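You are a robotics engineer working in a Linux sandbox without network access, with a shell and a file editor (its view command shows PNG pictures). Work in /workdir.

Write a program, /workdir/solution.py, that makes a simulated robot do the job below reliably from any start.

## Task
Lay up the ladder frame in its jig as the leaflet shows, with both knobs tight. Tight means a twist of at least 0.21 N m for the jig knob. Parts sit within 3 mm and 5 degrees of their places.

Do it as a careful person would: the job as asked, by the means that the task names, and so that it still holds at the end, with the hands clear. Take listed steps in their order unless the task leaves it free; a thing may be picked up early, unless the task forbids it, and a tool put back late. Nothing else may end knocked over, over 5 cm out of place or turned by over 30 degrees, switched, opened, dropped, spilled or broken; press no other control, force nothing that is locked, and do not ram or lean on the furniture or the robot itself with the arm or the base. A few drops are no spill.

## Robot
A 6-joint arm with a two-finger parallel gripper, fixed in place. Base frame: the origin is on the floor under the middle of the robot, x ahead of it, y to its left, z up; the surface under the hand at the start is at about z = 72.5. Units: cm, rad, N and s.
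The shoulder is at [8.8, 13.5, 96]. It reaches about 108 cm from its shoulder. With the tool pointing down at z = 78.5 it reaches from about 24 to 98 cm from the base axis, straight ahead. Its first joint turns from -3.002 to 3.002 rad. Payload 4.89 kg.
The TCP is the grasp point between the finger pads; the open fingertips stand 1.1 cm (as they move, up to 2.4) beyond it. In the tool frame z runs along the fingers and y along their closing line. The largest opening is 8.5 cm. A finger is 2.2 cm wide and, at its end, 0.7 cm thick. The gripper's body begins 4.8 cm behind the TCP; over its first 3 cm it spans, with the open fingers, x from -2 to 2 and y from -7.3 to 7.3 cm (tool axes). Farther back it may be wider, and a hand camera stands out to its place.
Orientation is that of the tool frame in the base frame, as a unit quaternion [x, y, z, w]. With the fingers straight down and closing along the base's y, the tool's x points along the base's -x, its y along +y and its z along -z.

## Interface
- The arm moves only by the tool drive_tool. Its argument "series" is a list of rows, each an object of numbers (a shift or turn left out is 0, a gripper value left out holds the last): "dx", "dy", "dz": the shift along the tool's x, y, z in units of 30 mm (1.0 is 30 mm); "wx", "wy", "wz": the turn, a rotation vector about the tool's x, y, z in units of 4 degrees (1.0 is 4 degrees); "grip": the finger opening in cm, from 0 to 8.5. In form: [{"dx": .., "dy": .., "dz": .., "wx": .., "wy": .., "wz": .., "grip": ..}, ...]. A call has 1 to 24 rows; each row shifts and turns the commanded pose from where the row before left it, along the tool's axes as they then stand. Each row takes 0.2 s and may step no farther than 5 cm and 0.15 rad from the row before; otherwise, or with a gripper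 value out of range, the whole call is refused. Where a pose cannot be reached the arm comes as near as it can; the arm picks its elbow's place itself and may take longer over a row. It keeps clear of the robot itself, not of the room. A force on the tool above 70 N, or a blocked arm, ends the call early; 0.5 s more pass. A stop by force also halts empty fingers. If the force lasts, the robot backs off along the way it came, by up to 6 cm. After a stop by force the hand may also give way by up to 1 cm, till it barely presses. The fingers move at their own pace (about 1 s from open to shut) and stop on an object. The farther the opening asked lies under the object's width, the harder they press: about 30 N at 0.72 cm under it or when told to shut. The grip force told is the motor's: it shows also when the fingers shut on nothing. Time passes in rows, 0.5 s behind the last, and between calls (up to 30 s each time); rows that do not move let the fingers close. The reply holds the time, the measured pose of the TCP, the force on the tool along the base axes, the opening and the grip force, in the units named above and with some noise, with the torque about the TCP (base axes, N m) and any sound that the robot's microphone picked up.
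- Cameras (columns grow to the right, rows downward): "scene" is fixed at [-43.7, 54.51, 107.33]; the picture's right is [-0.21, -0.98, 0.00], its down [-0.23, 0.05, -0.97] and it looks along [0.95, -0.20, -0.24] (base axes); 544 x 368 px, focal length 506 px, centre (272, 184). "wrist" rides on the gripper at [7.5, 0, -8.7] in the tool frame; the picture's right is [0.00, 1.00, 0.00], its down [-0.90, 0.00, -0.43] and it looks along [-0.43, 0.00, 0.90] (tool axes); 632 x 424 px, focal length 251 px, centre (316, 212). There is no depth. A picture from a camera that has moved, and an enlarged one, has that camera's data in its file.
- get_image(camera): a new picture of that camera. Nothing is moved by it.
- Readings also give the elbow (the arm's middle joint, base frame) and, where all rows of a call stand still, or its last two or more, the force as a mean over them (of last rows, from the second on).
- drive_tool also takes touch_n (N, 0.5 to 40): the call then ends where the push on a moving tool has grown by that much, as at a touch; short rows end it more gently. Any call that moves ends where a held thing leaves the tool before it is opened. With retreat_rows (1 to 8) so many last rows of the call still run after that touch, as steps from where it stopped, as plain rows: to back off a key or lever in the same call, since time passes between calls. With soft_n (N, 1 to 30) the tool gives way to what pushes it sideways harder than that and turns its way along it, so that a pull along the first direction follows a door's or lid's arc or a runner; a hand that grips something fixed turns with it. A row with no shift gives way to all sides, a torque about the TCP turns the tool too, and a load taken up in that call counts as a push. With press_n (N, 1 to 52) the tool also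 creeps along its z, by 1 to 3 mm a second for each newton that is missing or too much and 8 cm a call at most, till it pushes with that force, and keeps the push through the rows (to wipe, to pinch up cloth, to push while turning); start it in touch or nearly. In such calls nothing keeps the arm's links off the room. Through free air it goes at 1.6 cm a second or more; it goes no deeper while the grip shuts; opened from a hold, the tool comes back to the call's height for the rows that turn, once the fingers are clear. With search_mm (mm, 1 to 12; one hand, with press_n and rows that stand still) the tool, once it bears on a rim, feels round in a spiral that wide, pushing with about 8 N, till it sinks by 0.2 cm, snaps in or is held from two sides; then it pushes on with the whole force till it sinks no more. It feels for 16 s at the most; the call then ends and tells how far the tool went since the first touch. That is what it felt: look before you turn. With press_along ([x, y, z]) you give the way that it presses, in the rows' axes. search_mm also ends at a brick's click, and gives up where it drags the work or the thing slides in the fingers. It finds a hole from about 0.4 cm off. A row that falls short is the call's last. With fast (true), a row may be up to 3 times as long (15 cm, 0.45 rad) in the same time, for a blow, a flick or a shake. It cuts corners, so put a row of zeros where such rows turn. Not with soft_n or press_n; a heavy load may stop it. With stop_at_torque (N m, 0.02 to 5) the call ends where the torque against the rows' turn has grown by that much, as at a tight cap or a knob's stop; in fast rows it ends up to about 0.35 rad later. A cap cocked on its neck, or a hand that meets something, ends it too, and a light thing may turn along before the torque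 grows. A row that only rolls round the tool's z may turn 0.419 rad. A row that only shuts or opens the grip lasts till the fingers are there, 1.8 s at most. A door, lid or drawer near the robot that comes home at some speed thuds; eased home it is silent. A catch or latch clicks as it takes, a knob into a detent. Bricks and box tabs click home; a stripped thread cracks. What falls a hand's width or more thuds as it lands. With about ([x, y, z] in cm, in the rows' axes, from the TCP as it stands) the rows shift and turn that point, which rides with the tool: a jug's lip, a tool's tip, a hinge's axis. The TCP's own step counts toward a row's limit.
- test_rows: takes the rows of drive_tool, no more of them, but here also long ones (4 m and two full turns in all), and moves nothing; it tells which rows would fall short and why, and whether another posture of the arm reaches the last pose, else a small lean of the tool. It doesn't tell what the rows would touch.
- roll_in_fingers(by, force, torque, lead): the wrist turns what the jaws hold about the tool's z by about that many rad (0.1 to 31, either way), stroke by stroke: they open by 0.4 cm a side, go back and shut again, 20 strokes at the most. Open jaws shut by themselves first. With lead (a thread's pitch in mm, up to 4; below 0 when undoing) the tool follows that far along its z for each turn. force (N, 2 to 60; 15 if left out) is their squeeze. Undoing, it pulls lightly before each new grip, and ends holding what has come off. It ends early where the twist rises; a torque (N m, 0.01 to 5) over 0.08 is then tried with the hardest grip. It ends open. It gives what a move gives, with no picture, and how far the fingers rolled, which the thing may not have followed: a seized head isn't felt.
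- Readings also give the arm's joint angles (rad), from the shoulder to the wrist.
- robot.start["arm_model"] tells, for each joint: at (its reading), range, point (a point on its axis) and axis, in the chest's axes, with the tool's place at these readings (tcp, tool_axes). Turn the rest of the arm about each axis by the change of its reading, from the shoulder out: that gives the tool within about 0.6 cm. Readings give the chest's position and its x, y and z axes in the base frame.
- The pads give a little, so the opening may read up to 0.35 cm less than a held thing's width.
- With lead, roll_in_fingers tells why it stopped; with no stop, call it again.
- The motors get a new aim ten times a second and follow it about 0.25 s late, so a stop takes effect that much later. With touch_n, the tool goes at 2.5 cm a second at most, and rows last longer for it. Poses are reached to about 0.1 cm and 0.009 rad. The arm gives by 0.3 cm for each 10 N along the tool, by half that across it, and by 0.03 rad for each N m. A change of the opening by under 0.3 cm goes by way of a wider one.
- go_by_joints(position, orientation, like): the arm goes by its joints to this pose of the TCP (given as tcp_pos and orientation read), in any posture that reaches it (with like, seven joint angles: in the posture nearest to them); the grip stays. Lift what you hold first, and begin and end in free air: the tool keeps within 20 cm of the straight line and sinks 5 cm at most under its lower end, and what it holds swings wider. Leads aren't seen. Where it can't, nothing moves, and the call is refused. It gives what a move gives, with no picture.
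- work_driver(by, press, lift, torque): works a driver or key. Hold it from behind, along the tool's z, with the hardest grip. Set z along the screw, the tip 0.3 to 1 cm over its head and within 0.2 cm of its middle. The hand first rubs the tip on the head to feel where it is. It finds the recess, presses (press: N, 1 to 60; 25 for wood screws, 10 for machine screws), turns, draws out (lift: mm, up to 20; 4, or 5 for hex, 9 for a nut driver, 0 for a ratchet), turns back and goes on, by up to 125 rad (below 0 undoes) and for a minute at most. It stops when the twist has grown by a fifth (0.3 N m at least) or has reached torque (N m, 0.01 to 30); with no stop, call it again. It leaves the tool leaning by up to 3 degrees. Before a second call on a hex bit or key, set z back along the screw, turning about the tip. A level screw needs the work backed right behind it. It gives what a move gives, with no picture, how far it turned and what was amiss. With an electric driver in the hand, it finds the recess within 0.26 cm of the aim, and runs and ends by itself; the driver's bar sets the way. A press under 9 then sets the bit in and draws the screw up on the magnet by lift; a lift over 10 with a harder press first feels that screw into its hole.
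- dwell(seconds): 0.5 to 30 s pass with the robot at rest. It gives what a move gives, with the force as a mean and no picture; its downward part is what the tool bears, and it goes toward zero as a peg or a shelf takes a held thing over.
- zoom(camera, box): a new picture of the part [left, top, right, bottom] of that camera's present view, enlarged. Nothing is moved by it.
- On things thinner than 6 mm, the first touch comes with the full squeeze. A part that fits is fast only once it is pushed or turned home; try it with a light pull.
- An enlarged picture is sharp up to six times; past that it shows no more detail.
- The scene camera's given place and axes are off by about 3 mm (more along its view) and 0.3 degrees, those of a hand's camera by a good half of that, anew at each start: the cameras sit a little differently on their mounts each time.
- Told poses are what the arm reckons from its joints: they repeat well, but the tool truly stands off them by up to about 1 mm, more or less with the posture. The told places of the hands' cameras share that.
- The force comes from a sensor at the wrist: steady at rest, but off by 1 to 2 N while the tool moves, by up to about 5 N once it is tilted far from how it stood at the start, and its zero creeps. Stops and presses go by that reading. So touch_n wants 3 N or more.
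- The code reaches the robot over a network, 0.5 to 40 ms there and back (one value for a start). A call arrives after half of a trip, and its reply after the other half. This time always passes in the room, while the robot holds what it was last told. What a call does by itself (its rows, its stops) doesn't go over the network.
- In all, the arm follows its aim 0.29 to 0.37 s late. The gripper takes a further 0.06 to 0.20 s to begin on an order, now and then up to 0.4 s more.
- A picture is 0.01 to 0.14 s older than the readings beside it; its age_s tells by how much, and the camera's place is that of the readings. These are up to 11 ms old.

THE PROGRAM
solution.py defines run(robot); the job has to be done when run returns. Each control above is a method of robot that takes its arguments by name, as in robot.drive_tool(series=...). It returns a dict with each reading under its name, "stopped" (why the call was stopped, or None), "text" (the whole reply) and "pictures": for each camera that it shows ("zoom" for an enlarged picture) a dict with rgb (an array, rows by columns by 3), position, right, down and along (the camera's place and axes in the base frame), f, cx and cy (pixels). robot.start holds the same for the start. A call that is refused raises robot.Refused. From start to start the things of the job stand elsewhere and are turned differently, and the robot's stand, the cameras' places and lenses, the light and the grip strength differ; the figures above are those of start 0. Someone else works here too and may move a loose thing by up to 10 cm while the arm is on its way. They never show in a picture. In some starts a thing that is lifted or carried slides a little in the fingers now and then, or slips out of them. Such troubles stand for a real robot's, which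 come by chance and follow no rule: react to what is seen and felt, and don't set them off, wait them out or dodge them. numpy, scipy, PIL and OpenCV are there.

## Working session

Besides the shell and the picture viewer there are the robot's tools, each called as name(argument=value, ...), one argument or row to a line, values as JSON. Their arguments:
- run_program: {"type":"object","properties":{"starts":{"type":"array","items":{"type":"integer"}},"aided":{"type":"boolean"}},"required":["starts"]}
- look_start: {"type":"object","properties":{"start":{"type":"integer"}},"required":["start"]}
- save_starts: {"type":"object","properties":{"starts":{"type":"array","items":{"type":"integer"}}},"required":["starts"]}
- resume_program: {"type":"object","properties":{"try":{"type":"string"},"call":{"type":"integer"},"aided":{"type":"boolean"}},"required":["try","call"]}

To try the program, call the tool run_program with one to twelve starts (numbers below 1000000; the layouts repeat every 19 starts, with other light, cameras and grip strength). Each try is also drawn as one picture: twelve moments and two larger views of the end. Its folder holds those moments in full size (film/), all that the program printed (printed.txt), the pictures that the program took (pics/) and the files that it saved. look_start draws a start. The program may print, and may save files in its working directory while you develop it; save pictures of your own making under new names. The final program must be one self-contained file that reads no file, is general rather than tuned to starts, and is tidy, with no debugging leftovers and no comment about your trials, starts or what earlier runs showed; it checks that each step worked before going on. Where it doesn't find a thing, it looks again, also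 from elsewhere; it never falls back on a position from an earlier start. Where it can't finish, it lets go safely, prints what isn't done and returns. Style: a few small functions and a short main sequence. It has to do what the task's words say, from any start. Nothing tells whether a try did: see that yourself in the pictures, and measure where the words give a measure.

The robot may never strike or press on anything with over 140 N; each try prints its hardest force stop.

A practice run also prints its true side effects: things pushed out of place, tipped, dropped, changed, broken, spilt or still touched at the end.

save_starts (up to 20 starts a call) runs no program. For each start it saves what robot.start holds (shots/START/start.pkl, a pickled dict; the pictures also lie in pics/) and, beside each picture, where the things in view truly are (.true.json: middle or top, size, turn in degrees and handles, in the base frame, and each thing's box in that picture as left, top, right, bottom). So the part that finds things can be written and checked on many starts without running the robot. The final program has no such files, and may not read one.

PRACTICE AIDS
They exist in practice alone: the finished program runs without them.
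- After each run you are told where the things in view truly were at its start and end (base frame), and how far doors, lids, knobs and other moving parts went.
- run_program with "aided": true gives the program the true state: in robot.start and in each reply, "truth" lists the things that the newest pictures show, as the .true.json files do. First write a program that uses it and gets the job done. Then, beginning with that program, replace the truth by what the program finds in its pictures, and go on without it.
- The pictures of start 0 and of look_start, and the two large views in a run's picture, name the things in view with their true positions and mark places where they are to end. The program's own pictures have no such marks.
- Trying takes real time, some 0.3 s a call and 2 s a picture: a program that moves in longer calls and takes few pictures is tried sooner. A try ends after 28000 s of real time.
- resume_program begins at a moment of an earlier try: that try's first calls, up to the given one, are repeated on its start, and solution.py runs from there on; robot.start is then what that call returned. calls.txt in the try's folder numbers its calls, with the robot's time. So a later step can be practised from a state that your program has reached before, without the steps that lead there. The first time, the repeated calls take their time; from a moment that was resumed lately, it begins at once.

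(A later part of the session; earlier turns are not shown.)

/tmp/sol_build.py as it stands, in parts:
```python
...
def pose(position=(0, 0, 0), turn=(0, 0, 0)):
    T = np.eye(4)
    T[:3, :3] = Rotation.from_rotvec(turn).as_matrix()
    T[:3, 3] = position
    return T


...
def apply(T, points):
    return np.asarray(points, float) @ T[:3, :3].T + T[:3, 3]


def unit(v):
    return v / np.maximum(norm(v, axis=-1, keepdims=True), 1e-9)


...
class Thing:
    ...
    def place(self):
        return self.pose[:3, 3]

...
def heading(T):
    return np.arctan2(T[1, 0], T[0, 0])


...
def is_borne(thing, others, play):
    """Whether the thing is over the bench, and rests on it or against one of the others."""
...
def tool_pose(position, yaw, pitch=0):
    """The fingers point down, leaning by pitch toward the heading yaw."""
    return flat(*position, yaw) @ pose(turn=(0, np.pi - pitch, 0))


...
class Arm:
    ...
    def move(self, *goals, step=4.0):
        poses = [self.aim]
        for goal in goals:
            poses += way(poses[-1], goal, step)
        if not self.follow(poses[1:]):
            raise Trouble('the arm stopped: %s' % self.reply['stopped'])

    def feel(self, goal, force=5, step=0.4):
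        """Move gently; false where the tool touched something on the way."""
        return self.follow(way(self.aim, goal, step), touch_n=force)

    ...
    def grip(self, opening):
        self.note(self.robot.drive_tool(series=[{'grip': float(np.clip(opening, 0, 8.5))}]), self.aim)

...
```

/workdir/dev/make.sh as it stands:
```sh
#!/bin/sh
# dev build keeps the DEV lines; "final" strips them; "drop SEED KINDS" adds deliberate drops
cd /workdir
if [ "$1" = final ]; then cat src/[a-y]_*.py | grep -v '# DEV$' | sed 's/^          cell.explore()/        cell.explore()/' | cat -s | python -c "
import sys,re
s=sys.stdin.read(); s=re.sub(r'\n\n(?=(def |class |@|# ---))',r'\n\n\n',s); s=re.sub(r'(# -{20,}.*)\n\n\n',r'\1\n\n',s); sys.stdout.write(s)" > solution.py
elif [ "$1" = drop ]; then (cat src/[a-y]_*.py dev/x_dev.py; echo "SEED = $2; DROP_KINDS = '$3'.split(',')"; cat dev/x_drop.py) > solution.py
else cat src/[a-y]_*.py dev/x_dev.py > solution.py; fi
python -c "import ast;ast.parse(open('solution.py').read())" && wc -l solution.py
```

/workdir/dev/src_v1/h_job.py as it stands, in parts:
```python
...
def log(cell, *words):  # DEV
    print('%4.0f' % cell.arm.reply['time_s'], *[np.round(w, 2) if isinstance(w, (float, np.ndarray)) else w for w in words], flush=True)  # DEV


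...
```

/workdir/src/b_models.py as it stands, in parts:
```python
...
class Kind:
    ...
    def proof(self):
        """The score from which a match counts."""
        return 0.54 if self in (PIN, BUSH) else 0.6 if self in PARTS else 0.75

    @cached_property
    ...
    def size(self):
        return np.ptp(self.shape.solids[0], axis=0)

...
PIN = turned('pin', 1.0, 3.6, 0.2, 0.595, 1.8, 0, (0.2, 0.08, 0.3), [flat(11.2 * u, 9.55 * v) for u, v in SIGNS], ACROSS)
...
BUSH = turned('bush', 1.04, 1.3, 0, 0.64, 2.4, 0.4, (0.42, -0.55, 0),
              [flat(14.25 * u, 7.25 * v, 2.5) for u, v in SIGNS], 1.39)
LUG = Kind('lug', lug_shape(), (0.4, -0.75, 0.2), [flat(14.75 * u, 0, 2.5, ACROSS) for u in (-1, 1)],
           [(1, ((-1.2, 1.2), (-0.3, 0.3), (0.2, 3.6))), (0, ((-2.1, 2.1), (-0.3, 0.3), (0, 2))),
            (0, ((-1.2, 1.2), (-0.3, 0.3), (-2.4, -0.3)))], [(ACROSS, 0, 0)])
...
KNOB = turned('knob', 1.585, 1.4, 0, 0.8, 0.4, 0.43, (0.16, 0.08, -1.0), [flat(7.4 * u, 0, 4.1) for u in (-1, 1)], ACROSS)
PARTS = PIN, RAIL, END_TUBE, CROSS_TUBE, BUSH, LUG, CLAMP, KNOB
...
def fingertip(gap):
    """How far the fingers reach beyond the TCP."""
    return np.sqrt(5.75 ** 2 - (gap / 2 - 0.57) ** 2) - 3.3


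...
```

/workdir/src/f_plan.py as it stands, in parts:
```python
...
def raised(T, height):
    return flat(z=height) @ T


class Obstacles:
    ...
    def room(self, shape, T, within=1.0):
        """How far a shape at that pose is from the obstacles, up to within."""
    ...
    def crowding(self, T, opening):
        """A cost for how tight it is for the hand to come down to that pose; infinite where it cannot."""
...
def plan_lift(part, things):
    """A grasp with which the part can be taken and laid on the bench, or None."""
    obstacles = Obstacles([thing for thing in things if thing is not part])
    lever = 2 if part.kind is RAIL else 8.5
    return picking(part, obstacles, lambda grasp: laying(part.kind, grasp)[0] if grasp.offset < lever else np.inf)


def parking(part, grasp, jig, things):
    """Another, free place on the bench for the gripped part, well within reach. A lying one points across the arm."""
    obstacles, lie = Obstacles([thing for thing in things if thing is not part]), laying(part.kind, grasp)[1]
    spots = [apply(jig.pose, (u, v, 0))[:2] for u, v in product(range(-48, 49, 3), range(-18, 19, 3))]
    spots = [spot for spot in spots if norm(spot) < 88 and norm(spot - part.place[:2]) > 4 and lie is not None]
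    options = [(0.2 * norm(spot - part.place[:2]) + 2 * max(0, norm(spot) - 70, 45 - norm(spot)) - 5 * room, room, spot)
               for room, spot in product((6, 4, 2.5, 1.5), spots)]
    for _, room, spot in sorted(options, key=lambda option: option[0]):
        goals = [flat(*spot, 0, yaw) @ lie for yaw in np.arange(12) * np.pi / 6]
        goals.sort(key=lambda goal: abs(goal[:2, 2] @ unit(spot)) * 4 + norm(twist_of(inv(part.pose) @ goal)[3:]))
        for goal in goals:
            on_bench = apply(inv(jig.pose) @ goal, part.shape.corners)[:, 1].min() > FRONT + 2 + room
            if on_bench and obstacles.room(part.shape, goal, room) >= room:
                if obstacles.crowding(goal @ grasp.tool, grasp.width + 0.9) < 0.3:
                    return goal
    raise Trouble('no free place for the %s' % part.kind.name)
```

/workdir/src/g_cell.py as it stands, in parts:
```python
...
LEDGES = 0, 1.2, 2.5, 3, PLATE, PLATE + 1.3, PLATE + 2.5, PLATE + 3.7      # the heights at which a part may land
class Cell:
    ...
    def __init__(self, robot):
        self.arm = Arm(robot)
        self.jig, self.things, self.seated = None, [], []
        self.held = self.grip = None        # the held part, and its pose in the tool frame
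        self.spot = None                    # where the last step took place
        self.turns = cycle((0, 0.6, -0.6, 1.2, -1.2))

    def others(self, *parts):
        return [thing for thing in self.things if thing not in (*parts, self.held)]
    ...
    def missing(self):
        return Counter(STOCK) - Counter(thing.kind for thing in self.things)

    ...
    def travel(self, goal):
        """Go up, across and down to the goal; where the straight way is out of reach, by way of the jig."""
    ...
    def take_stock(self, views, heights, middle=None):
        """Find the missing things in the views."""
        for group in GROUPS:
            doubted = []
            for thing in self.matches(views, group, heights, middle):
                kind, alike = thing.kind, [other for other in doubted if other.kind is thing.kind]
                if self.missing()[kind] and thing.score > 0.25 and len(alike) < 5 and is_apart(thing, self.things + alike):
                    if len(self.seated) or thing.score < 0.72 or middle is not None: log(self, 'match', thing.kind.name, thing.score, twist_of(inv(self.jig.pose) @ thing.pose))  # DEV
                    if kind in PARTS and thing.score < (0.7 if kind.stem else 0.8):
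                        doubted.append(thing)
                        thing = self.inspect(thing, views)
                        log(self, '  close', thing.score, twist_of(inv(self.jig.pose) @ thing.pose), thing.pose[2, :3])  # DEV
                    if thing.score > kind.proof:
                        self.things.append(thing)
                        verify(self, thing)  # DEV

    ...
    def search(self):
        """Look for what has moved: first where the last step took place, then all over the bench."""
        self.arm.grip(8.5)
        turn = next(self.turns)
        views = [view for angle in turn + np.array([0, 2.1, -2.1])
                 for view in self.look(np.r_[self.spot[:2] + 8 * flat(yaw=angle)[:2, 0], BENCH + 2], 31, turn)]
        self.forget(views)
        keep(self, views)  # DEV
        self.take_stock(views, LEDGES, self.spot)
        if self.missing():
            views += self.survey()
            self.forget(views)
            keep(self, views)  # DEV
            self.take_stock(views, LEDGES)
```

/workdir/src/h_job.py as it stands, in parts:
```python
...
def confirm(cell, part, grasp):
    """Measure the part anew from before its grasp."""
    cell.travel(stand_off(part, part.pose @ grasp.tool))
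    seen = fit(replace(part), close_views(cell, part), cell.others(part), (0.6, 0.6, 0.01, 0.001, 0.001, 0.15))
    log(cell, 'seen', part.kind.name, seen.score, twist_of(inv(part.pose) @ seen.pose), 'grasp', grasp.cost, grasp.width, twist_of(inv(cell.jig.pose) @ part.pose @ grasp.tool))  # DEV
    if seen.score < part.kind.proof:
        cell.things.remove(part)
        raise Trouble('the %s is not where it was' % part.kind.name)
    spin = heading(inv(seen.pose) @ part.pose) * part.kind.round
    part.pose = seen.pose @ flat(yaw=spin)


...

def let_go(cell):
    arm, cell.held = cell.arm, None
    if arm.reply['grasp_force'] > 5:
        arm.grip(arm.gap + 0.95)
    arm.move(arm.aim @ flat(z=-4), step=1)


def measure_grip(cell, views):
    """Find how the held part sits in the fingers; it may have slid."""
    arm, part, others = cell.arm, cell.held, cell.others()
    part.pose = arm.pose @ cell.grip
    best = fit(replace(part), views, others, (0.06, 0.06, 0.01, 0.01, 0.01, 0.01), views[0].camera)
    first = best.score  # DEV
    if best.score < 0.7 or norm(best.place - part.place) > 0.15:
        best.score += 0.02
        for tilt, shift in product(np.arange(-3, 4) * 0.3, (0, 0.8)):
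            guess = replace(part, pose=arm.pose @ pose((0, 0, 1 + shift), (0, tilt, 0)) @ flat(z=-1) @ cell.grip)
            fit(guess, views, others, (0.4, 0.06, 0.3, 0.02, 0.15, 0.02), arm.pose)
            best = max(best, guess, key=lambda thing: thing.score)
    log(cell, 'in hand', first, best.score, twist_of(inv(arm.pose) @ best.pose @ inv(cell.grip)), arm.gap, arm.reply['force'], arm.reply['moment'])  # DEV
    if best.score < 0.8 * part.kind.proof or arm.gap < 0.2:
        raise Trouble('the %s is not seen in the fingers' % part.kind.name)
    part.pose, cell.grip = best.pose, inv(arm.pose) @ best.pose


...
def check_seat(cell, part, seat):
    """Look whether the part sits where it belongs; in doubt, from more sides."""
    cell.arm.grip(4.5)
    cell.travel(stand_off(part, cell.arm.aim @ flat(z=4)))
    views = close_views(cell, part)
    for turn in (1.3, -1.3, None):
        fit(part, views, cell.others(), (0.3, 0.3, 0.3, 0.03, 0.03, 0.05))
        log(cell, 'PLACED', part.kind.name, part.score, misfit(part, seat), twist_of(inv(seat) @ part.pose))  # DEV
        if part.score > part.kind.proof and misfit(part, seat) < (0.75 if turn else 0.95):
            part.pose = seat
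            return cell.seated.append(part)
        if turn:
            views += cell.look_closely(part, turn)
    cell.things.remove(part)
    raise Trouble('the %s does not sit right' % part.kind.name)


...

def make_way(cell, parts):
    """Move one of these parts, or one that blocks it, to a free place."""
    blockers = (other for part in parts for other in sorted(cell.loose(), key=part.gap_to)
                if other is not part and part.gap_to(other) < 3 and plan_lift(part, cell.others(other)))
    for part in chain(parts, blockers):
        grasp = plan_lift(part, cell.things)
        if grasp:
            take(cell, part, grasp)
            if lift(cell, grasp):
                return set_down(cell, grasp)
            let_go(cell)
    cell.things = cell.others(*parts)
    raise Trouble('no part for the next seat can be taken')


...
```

View /tmp/m.png

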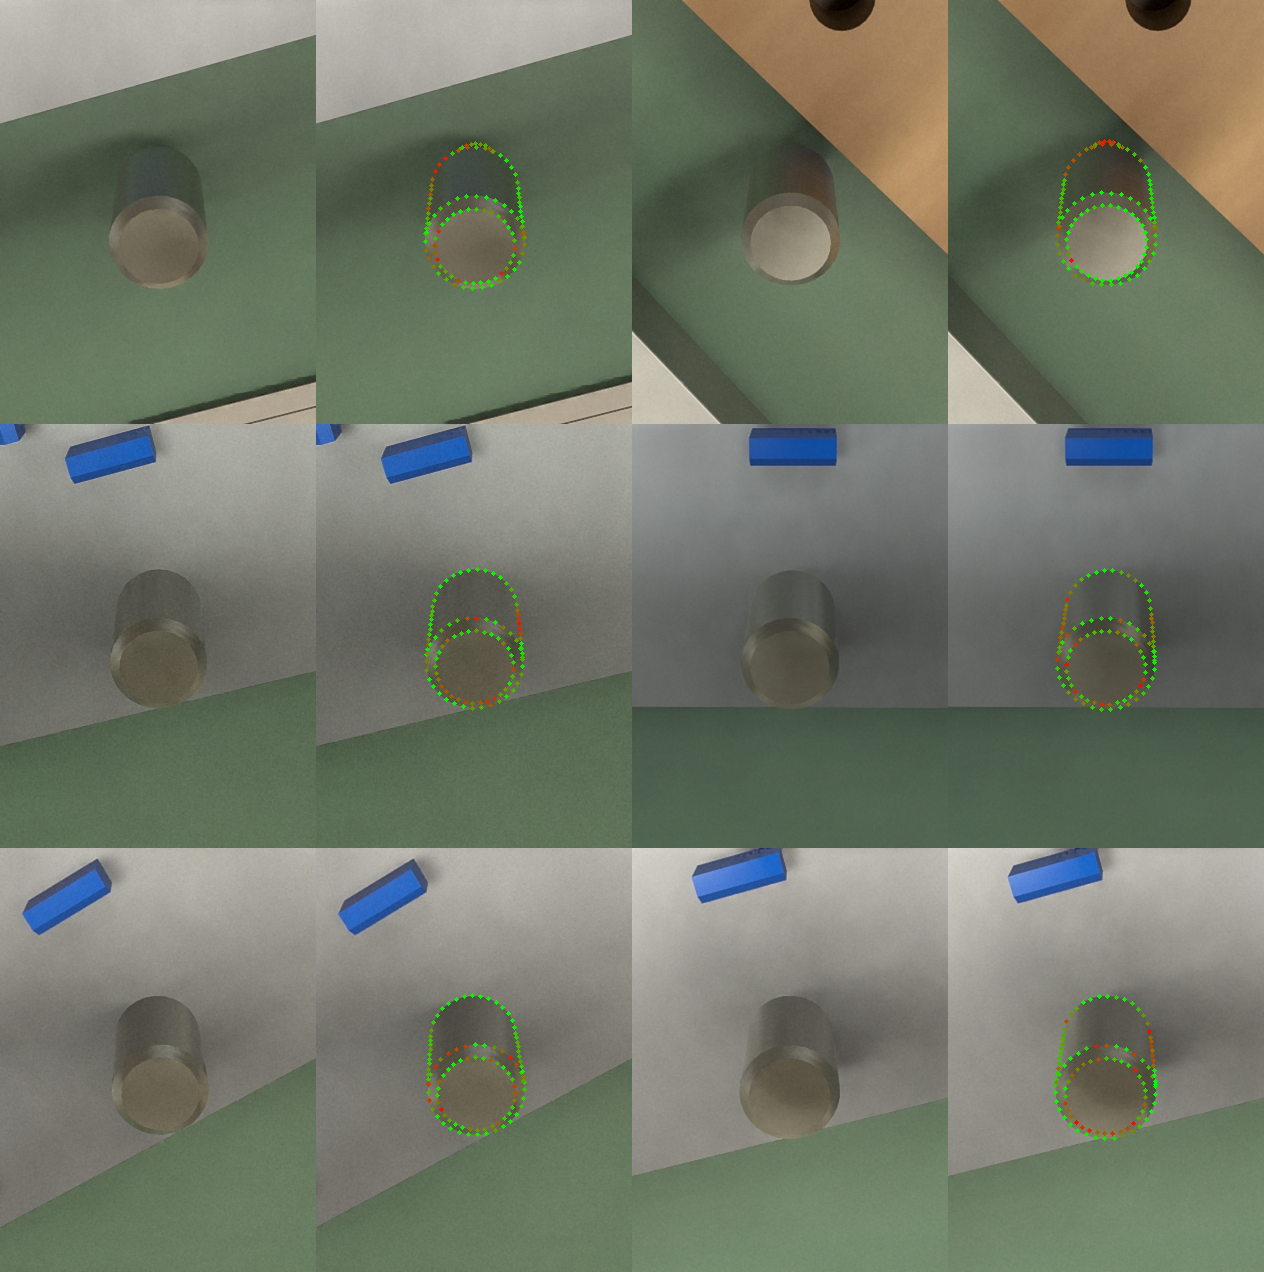

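```bash
cd /workdir; python - <<'E'
def sub(f,a,b):
    s=open(f).read(); assert s.count(a)==1,(f,a,s.count(a)); open(f,'w').write(s.replace(a,b))
sub('src/b_models.py','''        return 0.54 if self in (PIN, BUSH) else 0.6 if self in PARTS else 0.75
''','''        return 0.54 if self in (PIN, BUSH) else 0.6 if self in (LUG, KNOB) else 0.73

    @property
    def trace(self):
        """The score that will do for a part that is known to be there; small shiny ones may show faintly."""
        return self.proof * (0.75 if self.stem else 1)
''')
sub('src/h_job.py','''    if seen.score < part.kind.proof:
''','''    if seen.score < part.kind.trace:
''')
sub('src/h_job.py','''        if part.score > part.kind.proof and misfit''','''        if part.score > part.kind.trace and misfit''')
sub('src/h_job.py','''    if best.score < 0.8 * part.kind.proof or''','''    if best.score < 0.75 * part.kind.proof or''')
sub('src/g_cell.py','''        self.turns = cycle((0, 0.6, -0.6, 1.2, -1.2))
''','''        self.turns = cycle((0, 0.6, -0.6, 1.2, -1.2))
        self.leeway = 0.0                   # after searches in vain, a fainter match counts
''')
sub('src/g_cell.py','''                    if thing.score > kind.proof:
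''','''                    if thing.score > kind.proof - self.leeway:
''')
sub('src/g_cell.py','''            self.take_stock(views, LEDGES)
''','''            self.take_stock(views, LEDGES)
        self.leeway = min(0.12, self.leeway + 0.03) if self.missing() else 0.0
''')
sub('src/f_plan.py','''def parking(part''','''def plan_push(bar, things):
    """For a bar that the fingers cannot get round: where they start and end an endwise push that frees it, or None."""
    others = [thing for thing in things if thing is not bar]
    obstacles, top = Obstacles(others), apply(bar.pose, bar.shape.corners)[:, 2].max()
    for length, side, turn, depth in product((5, 10, 15), (1, -1), (0, np.pi), (1.2, 0.5)):
        ahead = side * unit(bar.pose[:3, 0] * (1, 1, 0))
        behind = apply(bar.pose, bar.shape.middles[0]) - ahead * (bar.kind.size[0] / 2 + 2)
        start = tool_pose((*behind[:2], top - depth + fingertip(0)), heading(bar.pose) + turn)
        shifts = [pose(k * ahead) for k in range(length + 2)]
        moved = replace(bar, pose=shifts[length] @ bar.pose)
        free = all(obstacles.crowding(shift @ start, 0) < np.inf
                   and obstacles.room(bar.shape, raised(shift @ bar.pose, 0.3)) > -0.15 for shift in shifts)
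        if free and is_borne(moved, others, 0.35) and plan_lift(moved, others):
            return start, shifts[-1] @ start
    return None


def parking(part''')
sub('src/h_job.py','''def make_way(cell, parts):
    """Move one of these parts, or one that blocks it, to a free place."""
''','''def push(cell, bar, start, end):
    """Slide the bar along the bench with shut fingers, and look where it got to."""
    arm = cell.arm
    arm.grip(0)
    cell.travel(raised(start, 5))
    if arm.feel(start, 7):
        arm.feel(end, 20)
    log(cell, 'PUSHED', arm.pose[:3, 3] - start[:3, 3], arm.pose[:3, 3] - end[:3, 3], arm.reply['force'])  # DEV
    cell.spot = bar.place + arm.pose[:3, 3] - start[:3, 3]
    arm.move(raised(arm.aim, 5), step=1)
    cell.things.remove(bar)
    cell.search()


def make_way(cell, parts):
    """Move one of these parts, or one that blocks it, to a free place."""
''')
sub('src/h_job.py','''            let_go(cell)
    cell.things = cell.others(*parts)
''','''            let_go(cell)
    for bar in parts:
        ends = not bar.kind.stem and plan_push(bar, cell.things)
        if ends:
            return push(cell, bar, *ends)
    cell.things = cell.others(*parts)
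''')
E
cat dev/resume.py; ls runs/021_start16/state* runs/021_start15/state* runs/021_start14/state*; python dev/resume.py 021_start16 456
```

```text
"""usage: resume.py TRY TIME  -> builds solution.py with the state saved last before TIME and prints the call to resume from"""
import sys,glob,pickle,os
d='/workdir/runs/'+sys.argv[1]; t=float(sys.argv[2])
files=sorted(glob.glob(d+'/**/state_*.pkl',recursive=True),key=os.path.basename)
f=[x for x in files if float(x[-10:-4])<=t][-1]; t=float(f[-10:-4])
os.system('sh /workdir/dev/make.sh '+' '.join(repr(a) for a in sys.argv[3:]))
s=open('/workdir/solution.py').read().replace('STATE = None','STATE = %r'%(pickle.load(open(f,'rb')),))
open('/workdir/solution.py','w').write(s)
calls=[l.split() for l in open(d+'/calls.txt') if l[0].isdigit()]
print('state',t,'call',[c for c in calls if abs(float(c[1])-t)<.11 and c[3] not in('get_image','zoom')][-1])
runs/021_start14/state_0048.1.pkl
runs/021_start14/state_0099.5.pkl
runs/021_start14/state_0145.5.pkl
runs/021_start14/state_0171.9.pkl
runs/021_start14/state_0202.1.pkl
runs/021_start14/state_0277.1.pkl
runs/021_start15/state_0080.5.pkl
runs/021_start15/state_0113.8.pkl
runs/021_start15/state_0143.3.pkl
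runs/021_start15/state_0173.2.pkl
runs/021_start15/state_0201.7.pkl
runs/021_start15/state_0363.5.pkl
runs/021_start16/state_0077.9.pkl
runs/021_start16/state_0103.8.pkl
runs/021_start16/state_0132.0.pkl
runs/021_start16/state_0167.9.pkl
runs/021_start16/state_0196.2.pkl
runs/021_start16/state_0455.0.pkl
1469 solution.py
state 455.0 call ['255', '455.0', 's', 'drive_tool']
```

```bash
cd /workdir; sed -i 's/0.6 if self in (LUG, KNOB) else 0.73/0.6 if self in (LUG, KNOB) else 0.75/' src/b_models.py; python dev/resume.py 021_start16 456 drop 7 "end tube,cross tube,bush,lug,clamp,knob"
```

```text
1511 solution.py
state 455.0 call ['255', '455.0', 's', 'drive_tool']
```

resume_program(
  try="021_start16",
  call=255,
  aided=true,
)

```text
start 16: the program ran to its end; ended at 2327 s after 861 calls; force stops 0; side effects: none; picture: runs/022_start16/film.png
truly, at the start (base frame, cm): jig pin middle [58.1, 12.4, 76.4], turned 23.0 degrees; flanged bush middle [49.0, 15.2, 74.3], turned 48.0 degrees; jig pin middle [91.0, 7.1, 75.2], turned -7.0 degrees; flanged bush middle [75.0, 45.7, 74.3], turned -130.0 degrees; jig pin middle [44.3, 30.0, 76.4], turned -39.0 degrees; flanged bush middle [57.0, 19.9, 74.3], turned -99.0 degrees; jig pin middle [83.4, 0.8, 75.2], turned 117.0 degrees; flanged bush middle [61.0, 6.1, 74.3], turned -87.0 degrees; side rail middle [43.5, 54.4, 73.7], turned 39.0 degrees; slotted end tube middle [24.5, 65.0, 73.7], turned -60.0 degrees; lifting lug middle [81.7, 20.9, 76.2], turned -45.0 degrees; bridge clamp middle [40.8, 31.8, 73.1], turned -29.0 degrees; side rail middle [39.6, 60.4, 73.7], turned 43.0 degrees; slotted end tube middle [39.6, 77.6, 73.7], turned 137.0 degrees; lifting lug middle [84.9, 24.0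, 76.2], turned -45.0 degrees; bridge clamp middle [53.9, 17.1, 73.1], turned -45.0 degrees
truly, at the end (base frame, cm): jig pin middle [57.2, 51.8, 77.0], turned 56.0 degrees; flanged bush middle [63.1, 21.9, 78.1], turned 127.0 degrees; jig pin middle [73.0, 36.0, 77.0], turned 12.0 degrees; flanged bush middle [43.1, 42.1, 78.1], turned -97.0 degrees; jig pin middle [43.7, 38.2, 77.0], turned -37.0 degrees; flanged bush middle [53.4, 52.3, 78.1], turned -113.0 degrees; jig pin middle [59.5, 22.4, 77.0], turned 145.0 degrees; flanged bush middle [73.5, 32.2, 78.1], turned 12.0 degrees; side rail middle [63.5, 42.2, 77.3], turned -45.0 degrees; slotted end tube middle [47.9, 47.5, 77.3], turned -135.0 degrees; lifting lug middle [48.0, 47.5, 79.3], turned 45.0 degrees; bridge clamp middle [53.2, 42.4, 79.2], turned 45.0 degrees; side rail middle [53.1, 32.0, 77.3], turned 135.0 degrees; slotted end tube middle [68.7, 26.6, 77.3], turned 45.0 degrees; lifting lug middle [104.2, 33.6, 72.8], turned 57.0 degrees; bridge clamp middle [63.5, 32.0, 79.2], turned 64.0 degrees
Trying again: the rail is not where it was.
Trying again: the rail is not where it was.
Trying again: the fingers met something by the rail.
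Trying again: dropped on purpose.
Trying again: dropped on purpose.
Trying again: dropped on purpose.
Trying again: dropped on purpose.
Trying again: the part slipped out of the fingers.
Trying again: dropped on purpose.
Trying again: dropped on purpose.
Trying again: dropped on purpose.
Trying again: dropped on purpose.
Trying again: the lug does not go in.
Trying again: no free place for the lug.
Trying again: no free place for the lug.
Trying again: no free place for the lug.
Trying again: no free place for the lug.
Trying again: no free place for the lug.
Trying again: no free place for the lug.
Trying again: no free place for the lug.
Trying again: no free place for the lug.
Trying again: no free place for the lug.
Trying again: no free place for the lug.
Trying again: no free place for the lug.
Trying again: no free place for the lug.
Trying again: no free place for the lug.
Trying again: no free place for the lug.
GAVE UP a lug could not be seated
Trying again: dropped on purpose.
Trying again: the lug is not where it was.
Trying again: dropped on purpose.
Trying again: dropped on purpose.
Trying again: the knob is not where it was.
Trying again: dropped on purpose.
Trying again: the knob does not sit right.
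The frame is laid up and clamped.
sim time 2327.3
```

```bash
cd /workdir; grep -v -E "host|in hand" runs/022_start16/log.txt | cut -c1-175 | head -135
```

```text
 455 missing [] [58.34 37.05 76.05 -0.   -0.   -0.79] [-0.06 -0.1  -0.3  -0.   -0.    0.01]
 463 seen rail 0.32 [-0.36  0.33 -0.27 -0.    0.01  0.01] grasp 0.9 2.5 [-45.18  -8.1    1.71   2.49  -0.28   0.15]
 463 TROUBLE the rail is not where it was 4.5 [20.78 63.3  89.79] 
 471 match rail 0.86 [-44.73  -6.14  -2.32   1.56  -0.19  -0.19]
 515 PUSHED [-3.2   5.13 -0.06] [-0.08  0.   -0.06] [0.0, -0.3, 0.2]
 529 match rail 0.88 [-49.78  -4.85  -2.32   1.56  -0.19  -0.19]
 553 seen rail 0.93 [ 0.01 -0.    0.05  0.    0.   -0.  ] grasp 3.19 2.5 [-52.22  -5.52   0.91   3.05  -0.38   0.46]
 561 grip 2.51 27.7 [ 0.02 -0.01  0.01 -0.    0.    0.  ] [-2.1, -0.3, 0.4] [0.0, -0.1, 0.06]
 568 parked [-48.    -9.    -0.48   2.5   -0.33  -0.11] [ 0.02  0.07 -0.2 ] [-0.9, -1.7, -5.6]
 576 seen rail 0.33 [-0.02 -0.36 -0.26  0.   -0.01  0.01] grasp 0.91 2.5 [-47.8   -8.24   0.63   2.5   -0.33  -0.11]
 576 TROUBLE the rail is not where it was 4.5 [18.77 65.03 88.7 ] 
 585 match rail 0.93 [-48.43 -10.89  -3.57  -0.     0.    -0.26]
 597 seen rail 0.93 [-0.05 -0.01 -0.    0.   -0.   -0.  ] grasp 0.32 2.5 [-48.42 -10.89   0.29   3.12  -0.4   -0.  ]
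 603 touch [ 0.07  0.   -0.94 -0.    0.   -0.  ]
 603 TROUBLE the fingers met something by the rail 3.88 [16.43 63.62 77.24]  | stopped in row 12: the force on the tool changed by as much as was asked; the commanded pose now
 612 match rail 0.94 [-40.99 -14.96  -3.57  -0.     0.    -0.25]
 622 seen rail 0.93 [-0.04 -0.07 -0.    0.   -0.   -0.  ] grasp 0.33 2.5 [-40.99 -14.95   0.29   3.12  -0.4   -0.  ]
 630 grip 2.48 28.3 [ 0.05 -0.12 -0.01  0.    0.   -0.  ] [1.1, 0.3, 0.4] [0.04, 0.17, 0.01]
 644 down [-0.06  0.09  0.6 ] [-0.6, 1.4, -3.8] [-0.07, -0.03, 0.05]
 647 searched [-0.06  0.07  0.04] [-0.7, 0.5, -2.9]  | stopped in row 3: it sank and bears again, or is held from two sides; the commanded pose is now the measured one
 648 pushed [2.1, 3.0, -4.1] None
 654 PLACED rail 0.91 1.12 [ 0.06 -0.11  0.31  0.    0.04  0.  ]
 660 PLACED rail 0.91 0.39 [-0.03 -0.1   0.04 -0.    0.01  0.  ]
 664 seen end tube 0.9 [ 0.01 -0.03 -0.    0.   -0.    0.  ] grasp 0.1 2.5 [-43.56  -4.15  -0.54   3.11  -0.42   0.  ]
 672 grip 2.51 27.4 [ 0.1   0.02 -0.05  0.    0.    0.01] [0.8, 0.5, -0.4] [-0.04, 0.2, 0.01]
 678 DROPPED end tube [-14.75   0.     4.     0.     0.    -1.57]
 678 TROUBLE dropped on purpose 5.05 [47.99 47.61 83.11] 
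 688 match end tube 0.71 [-14.72   0.21   1.31  -0.     0.    -1.53]
 699   close 0.81 [-14.68  -0.36   1.25  -0.17  -0.17  -1.56] [ 0.21 -0.    0.98]
 699   TRUTH [ 0.01 -0.13 -0.08] tilt 12 mine 12.25
 707 seen end tube 0.89 [ 0.07  0.02 -0.02 -0.   -0.   -0.  ] grasp 0.07 2.5 [-14.67   0.87   4.6    1.99  -1.98   0.43]
 714 grip 2.48 28.6 [ 0.02  0.04 -0.05  0.   -0.    0.  ] [-1.7, 0.8, 1.9] [-0.1, -0.2, 0.13]
 723 down [ 0.03 -0.01 -0.04] [0.3, 0.7, 0.6] [-0.09, 0.1, 0.01]
 728 PLACED end tube 0.91 0.48 [-0.02 -0.09 -0.11  0.   -0.   -0.  ]
 733 seen end tube 0.88 [ 0.05 -0.03 -0.   -0.   -0.   -0.  ] grasp 0.17 2.5 [-41.84  15.42  -0.54  -3.14  -0.05  -0.  ]
 740 grip 2.48 27.4 [-0.01 -0.    0.02  0.01 -0.   -0.  ] [0.3, 0.2, -0.2] [-0.01, 0.07, -0.01]
 749 DROPPED end tube [ 2.76  3.26  6.84  0.    0.   -1.23]
 749 TROUBLE dropped on purpose 5.05 [64.34 34.31 85.93] 
 756 match end tube 0.59 [ 1.99  1.88  2.5  -0.    0.   -0.88]
 768   close 0.87 [ 1.88  2.65  1.52  0.25  0.14 -0.89] [-0.22  0.15  0.96]
 768   TRUTH [ 0.02 -0.07 -0.03] tilt 16 mine 15.7
 774 seen end tube 0.92 [-0.    0.01 -0.   -0.    0.    0.  ] grasp 0.29 2.5 [ 1.63  2.1   4.98 -2.7   1.32 -0.1 ]
 781 grip 2.48 28.0 [ 0.02  0.04 -0.02 -0.    0.   -0.  ] [2.0, -0.1, 1.4] [-0.1, 0.11, 0.0]
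 791 down [0.06 0.03 0.07] [0.3, 0.5, 0.3] [-0.06, 0.01, 0.03]
 796 PLACED end tube 0.9 0.25 [ 0.07 -0.    0.02  0.    0.01 -0.  ]
 800 seen cross tube 0.93 [ 0.06 -0.06 -0.    0.   -0.   -0.  ] grasp 0.27 2.5 [ 37.1  -14.38  -0.54   1.88  -2.52   0.  ]
 807 grip 2.48 28.0 [ 0.01 -0.   -0.02 -0.01 -0.01  0.  ] [-0.2, 0.4, 0.0] [-0.01, -0.02, 0.03]
 814 DROPPED cross tube [ 6.47 -2.49  6.84  0.   -0.    1.52]
 814 TROUBLE dropped on purpose 5.05 [59.69 33.85 85.91] 
 821 match cross tube 0.54 [ 9.92 -1.81  2.5   0.    0.    1.24]
 831   close 0.81 [ 9.84 -2.65  1.6  -0.22  0.17  1.25] [-0.25 -0.08  0.97]
 837 seen cross tube 0.83 [-0.06  0.   -0.02  0.    0.   -0.  ] grasp 0.53 2.5 [ 9.21 -3.7   5.43 -1.83  2.5  -0.09]
 844 grip 2.51 27.9 [-0.   -0.08  0.04  0.   -0.   -0.01] [0.6, 0.4, 0.9] [0.0, 0.06, 0.03]
 853 down [ 0.02  0.02 -0.  ] [-0.3, -1.0, 0.5] [-0.02, 0.23, 0.0]
 859 PLACED cross tube 0.93 0.43 [ 0.1   0.01 -0.08  0.   -0.01 -0.  ]
 871 seen bush 0.85 [-0.01 -0.03 -0.    0.   -0.   -0.  ] grasp 0.22 2.08 [  8.93 -22.08   1.48   1.2   -2.9    0.  ]
 877 grip 2.08 27.4 [ 0.04  0.01  0.02  0.    0.   -0.  ] [0.7, 0.5, 0.0] [-0.07, 0.15, 0.0]
 884 DROPPED bush [-14.25  -7.25   6.3    0.    -0.     1.05]
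 884 TROUBLE dropped on purpose 4.56 [43.15 41.98 85.05] 
 891 forget clamp 0.75
 891 match clamp 0.94 [ -8.56 -16.43  -3.59  -0.     0.     0.3 ]
 891   TRUTH [ 0.07 -0.1  -0.05] tilt 0 mine 0.0
 891 match bush 0.52 [-18.63 -12.72  -2.55   2.01   0.    -2.41]
 906   close 0.72 [-18.67 -12.75  -2.66  -2.01   0.     2.41] [-0.98  0.    0.18]
 906   TRUTH [ 0.11 -0.02 -0.12] tilt 82 mine 79.64
 923 seen bush 0.81 [-0.05 -0.   -0.    0.   -0.   -0.01] grasp 0.22 2.08 [ 5.67 17.84  1.48  1.92 -2.49  0.  ]
 929 grip 1.92 28.1 [-0.06  0.03 -0.1  -0.    0.   -0.  ] [0.8, -0.1, -0.4] [0.0, 0.16, 0.0]
 941 down [-0.03 -0.07  0.18] [-0.1, 0.2, 0.0] [-0.02, 0.0, 0.0]
 946 PLACED bush 0.88 0.78 [ 0.01  0.   -0.23 -0.01  0.   -0.  ]
 949 PLACED bush 0.9 0.35 [ 0.02 -0.07 -0.07 -0.01  0.    0.  ]
 964 seen bush 0.84 [ 0.01 -0.01 -0.    0.   -0.   -0.01] grasp 0.19 2.08 [ 23.76 -20.05   1.48   0.83  -3.03   0.  ]
 970 grip 1.95 27.6 [ 0.06  0.07 -0.07 -0.    0.   -0.01] [1.0, 0.4, 0.2] [-0.08, 0.17, 0.02]
 975 TROUBLE the part slipped out of the fingers 0.0 [59.28 16.38 84.23]  | stopped in row 8: the held thing left the tool; the commanded pose is now the measured one
 987 match bush 0.69 [ 19.64 -14.16  -2.57  -1.43   0.8    1.72]
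1000   close 0.81 [ 19.69 -14.13  -2.68  -1.46   0.78   1.75] [-0.98  0.    0.18]
1000   TRUTH [-0.07 -0.1  -0.13] tilt 82 mine 79.64
1017 seen bush 0.81 [ 0.04 -0.   -0.    0.    0.    0.  ] grasp 1.06 2.08 [ 11.18 -13.48   1.4    2.19  -2.25   0.  ]
1023 grip 2.08 28.7 [ 0.   -0.03  0.09  0.    0.   -0.  ] [1.1, 0.2, -0.4] [-0.03, 0.17, 0.02]
1035 down [-0.01 -0.04 -0.04] [-0.1, -0.4, 4.1] [-0.01, 0.14, 0.0]
1040 PLACED bush 0.79 0.34 [ 0.09  0.03  0.01  0.01 -0.   -0.  ]
1050 seen bush 0.74 [-0.   -0.01 -0.02  0.01  0.   -0.  ] grasp 2.57 2.08 [-20.77 -12.75  -0.54   0.     2.69  -0.  ]
1056 grip 1.92 27.8 [-0.02  0.01 -0.04  0.   -0.   -0.  ] [0.6, -0.4, -0.5] [0.04, 0.08, -0.01]
1063 DROPPED bush [11.19 -7.71  7.33  0.2  -0.05 -1.64]
1063 TROUBLE dropped on purpose 4.5 [64.54 23.02 84.91] 
1072 match bush 0.53 [13.47 -8.46  3.54  0.28  1.37 -0.34]
1082   close 0.7 [13.53 -8.49  3.45  0.29  1.37 -0.35] [-0.98  0.    0.18]
1082   TRUTH [-0.01 -0.02 -0.1 ] tilt 82 mine 79.64
1094 seen bush 0.81 [-0.01 -0.01 -0.07 -0.01  0.    0.  ] grasp 1.38 2.08 [15.81 -9.51  5.29 -0.57 -2.64 -0.13]
1100 grip 1.92 28.0 [-0.09 -0.04  0.03 -0.    0.   -0.  ] [1.8, -0.1, -0.9] [0.06, 0.29, 0.07]
1109 down [ 0.08 -0.    2.12] [3.3, -2.7, -3.5] [0.29, -0.08, 0.29]
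1128 searched [-0.09 -0.05 -0.24] [3.8, -2.0, 3.2] 
1134 PLACED bush 0.73 0.39 [ 0.   -0.07 -0.09  0.   -0.   -0.  ]
1143 seen bush 0.63 [-0.01 -0.07 -0.06  0.    0.   -0.  ] grasp 2.79 2.08 [ 18.96 -13.05  -0.57   1.28   2.41  -0.29]
1149 grip 1.95 27.8 [ 0.01  0.03 -0.01 -0.    0.    0.  ] [0.2, 0.5, 0.3] [-0.07, -0.03, 0.03]
1155 DROPPED bush [14.25  7.25  7.3  -0.    0.    2.88]
1155 TROUBLE dropped on purpose 4.5 [74.43 30.49 84.93] 
1163 match bush 0.5 [14.72  5.94  4.89 -0.    0.   -0.05]
1174   close 0.74 [14.73  5.96  4.75 -0.    0.   -0.07] [-0.  0.  1.]
1174   TRUTH [-0.05 -0.07 -0.24] tilt 0 mine 0.0
1180 seen bush 0.75 [ 0. -0.  0.  0. -0. -0.] grasp 0.25 2.08 [14.73  5.96  7.43  1.47 -2.77 -0.  ]
1187 grip 2.08 28.0 [ 0.01  0.02  0.07 -0.   -0.    0.  ] [1.6, 0.1, -0.5] [-0.03, 0.23, 0.0]
1196 down [-0.   -0.   -0.08] [-0.1, -0.2, 3.5] [-0.07, 0.17, 0.0]
1201 PLACED bush 0.83 0.2 [ 0.02  0.05 -0.03 -0.    0.    0.  ]
1206 seen lug 0.75 [ 0.01 -0.01 -0.    0.    0.   -0.  ] grasp 0.1 0.6 [27.97  5.01  3.89 -0.01  3.14  0.  ]
1213 grip 0.59 26.8 [-0.01 -0.   -0.07  0.    0.   -0.  ] [0.9, -0.3, -0.4] [-0.02, 0.19, 0.01]
1219 DROPPED lug [ 7.47  2.62  8.41 -0.    0.   -2.39]
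1219 TROUBLE dropped on purpose 3.07 [62.81 35.81 87.7 ] 
1227 match lug 0.34 [ 6.84  3.51  2.8   0.68 -1.8  -1.8 ]
1238   close 0.74 [ 6.66  3.84  1.44  0.72 -1.33 -2.39] [-0.28  0.85  0.44]
1238   TRUTH [ 0.03 -0.09 -0.08] tilt 66 mine 63.86
1252 seen lug 0.73 [-0.06 -0.03  0.02  0.   -0.   -0.  ] grasp 2.83 4.2 [5.29 4.44 4.48 1.44 2.48 0.24]
1259 grip 4.19 27.3 [-0.02 -0.05  0.05 -0.    0.   -0.  ] [1.4, 0.2, -0.6] [-0.04, 0.21, -0.04]
1269 down [ 0.01  0.04 -0.05] [1.0, 0.8, -0.2] [-0.09, 0.16, 0.13]
1274 PLACED lug 0.81 0.4 [-0.02  0.09 -0.08  0.    0.    0.  ]
1278 seen lug 0.78 [ 0.   -0.04 -0.    0.    0.   -0.  ] grasp 0.14 0.6 [27.97  9.5   3.89 -0.    3.14  0.  ]
1286 grip 0.59 27.0 [ 0.01 -0.01 -0.06 -0.   -0.    0.  ] [0.9, -0.2, 0.1] [-0.04, 0.18, 0.0]
1289 DROPPED lug [23.92  6.6   3.4   0.    0.   -2.66]
1289 TROUBLE dropped on purpose 3.07 [77.43 25.14 83.9 ] 
1298 match lug 0.54 [28.09  8.42  1.79  0.    0.    0.42]
1307   close 0.55 [27.72  8.43  2.26 -0.02  0.43  0.42] [-0.41  0.07  0.91]
1307 match lug 0.3 [27.92  9.55 -0.6  -0.    0.   -3.1 ]
1318   close 0.49 [28.18  9.58 -0.43  0.   -0.   -3.12] [-0. -0.  1.]
1348 match lug 0.47 [27.75  8.47  1.8  -0.   -0.    0.37]
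1364   close 0.62 [29.24  8.87  1.8   0.07 -0.92  0.39] [ 0.79 -0.11  0.61]
1364   TRUTH [-0.15 -0.11  0.72] tilt 90 mine 52.5
1371 seen lug 0.72 [-0.   -0.03  0.    0.01 -0.    0.01] grasp 0.34 0.6 [27.7   8.72  5.64  2.99  0.55  0.03]
1378 grip 0.59 27.1 [-0.01  0.01 -0.06 -0.    0.   -0.  ] [0.7, 0.8, 0.1] [-0.09, 0.09, 0.02]
1387 down [0.02 0.01 2.32] [1.8, -2.1, -1.5] [0.18, 0.11, 0.18]
1404 searched [-0.32 -0.18  1.79] [3.5, -2.9, 2.8] 
1409 down [-0.    0.02  2.26] [2.1, -0.6, -2.1] [0.1, 0.21, 0.09]
1427 searched [0.28 0.19 1.95] [0.4, 0.7, 4.2] 
1432 down [-0.05 -0.09  2.06] [0.6, -2.1, -1.2] [0.13, 0.12, 0.11]
1449 searched [-0.23 -0.11  1.79] [1.7, -4.3, 5.3] 
1455 down [-0.04 -0.03  1.49] [2.7, -0.9, -0.8] [0.29, -0.16, 0.18]
1472 searched [-0.21 -0.06  1.32] [2.0, -2.5, 3.4] 
```

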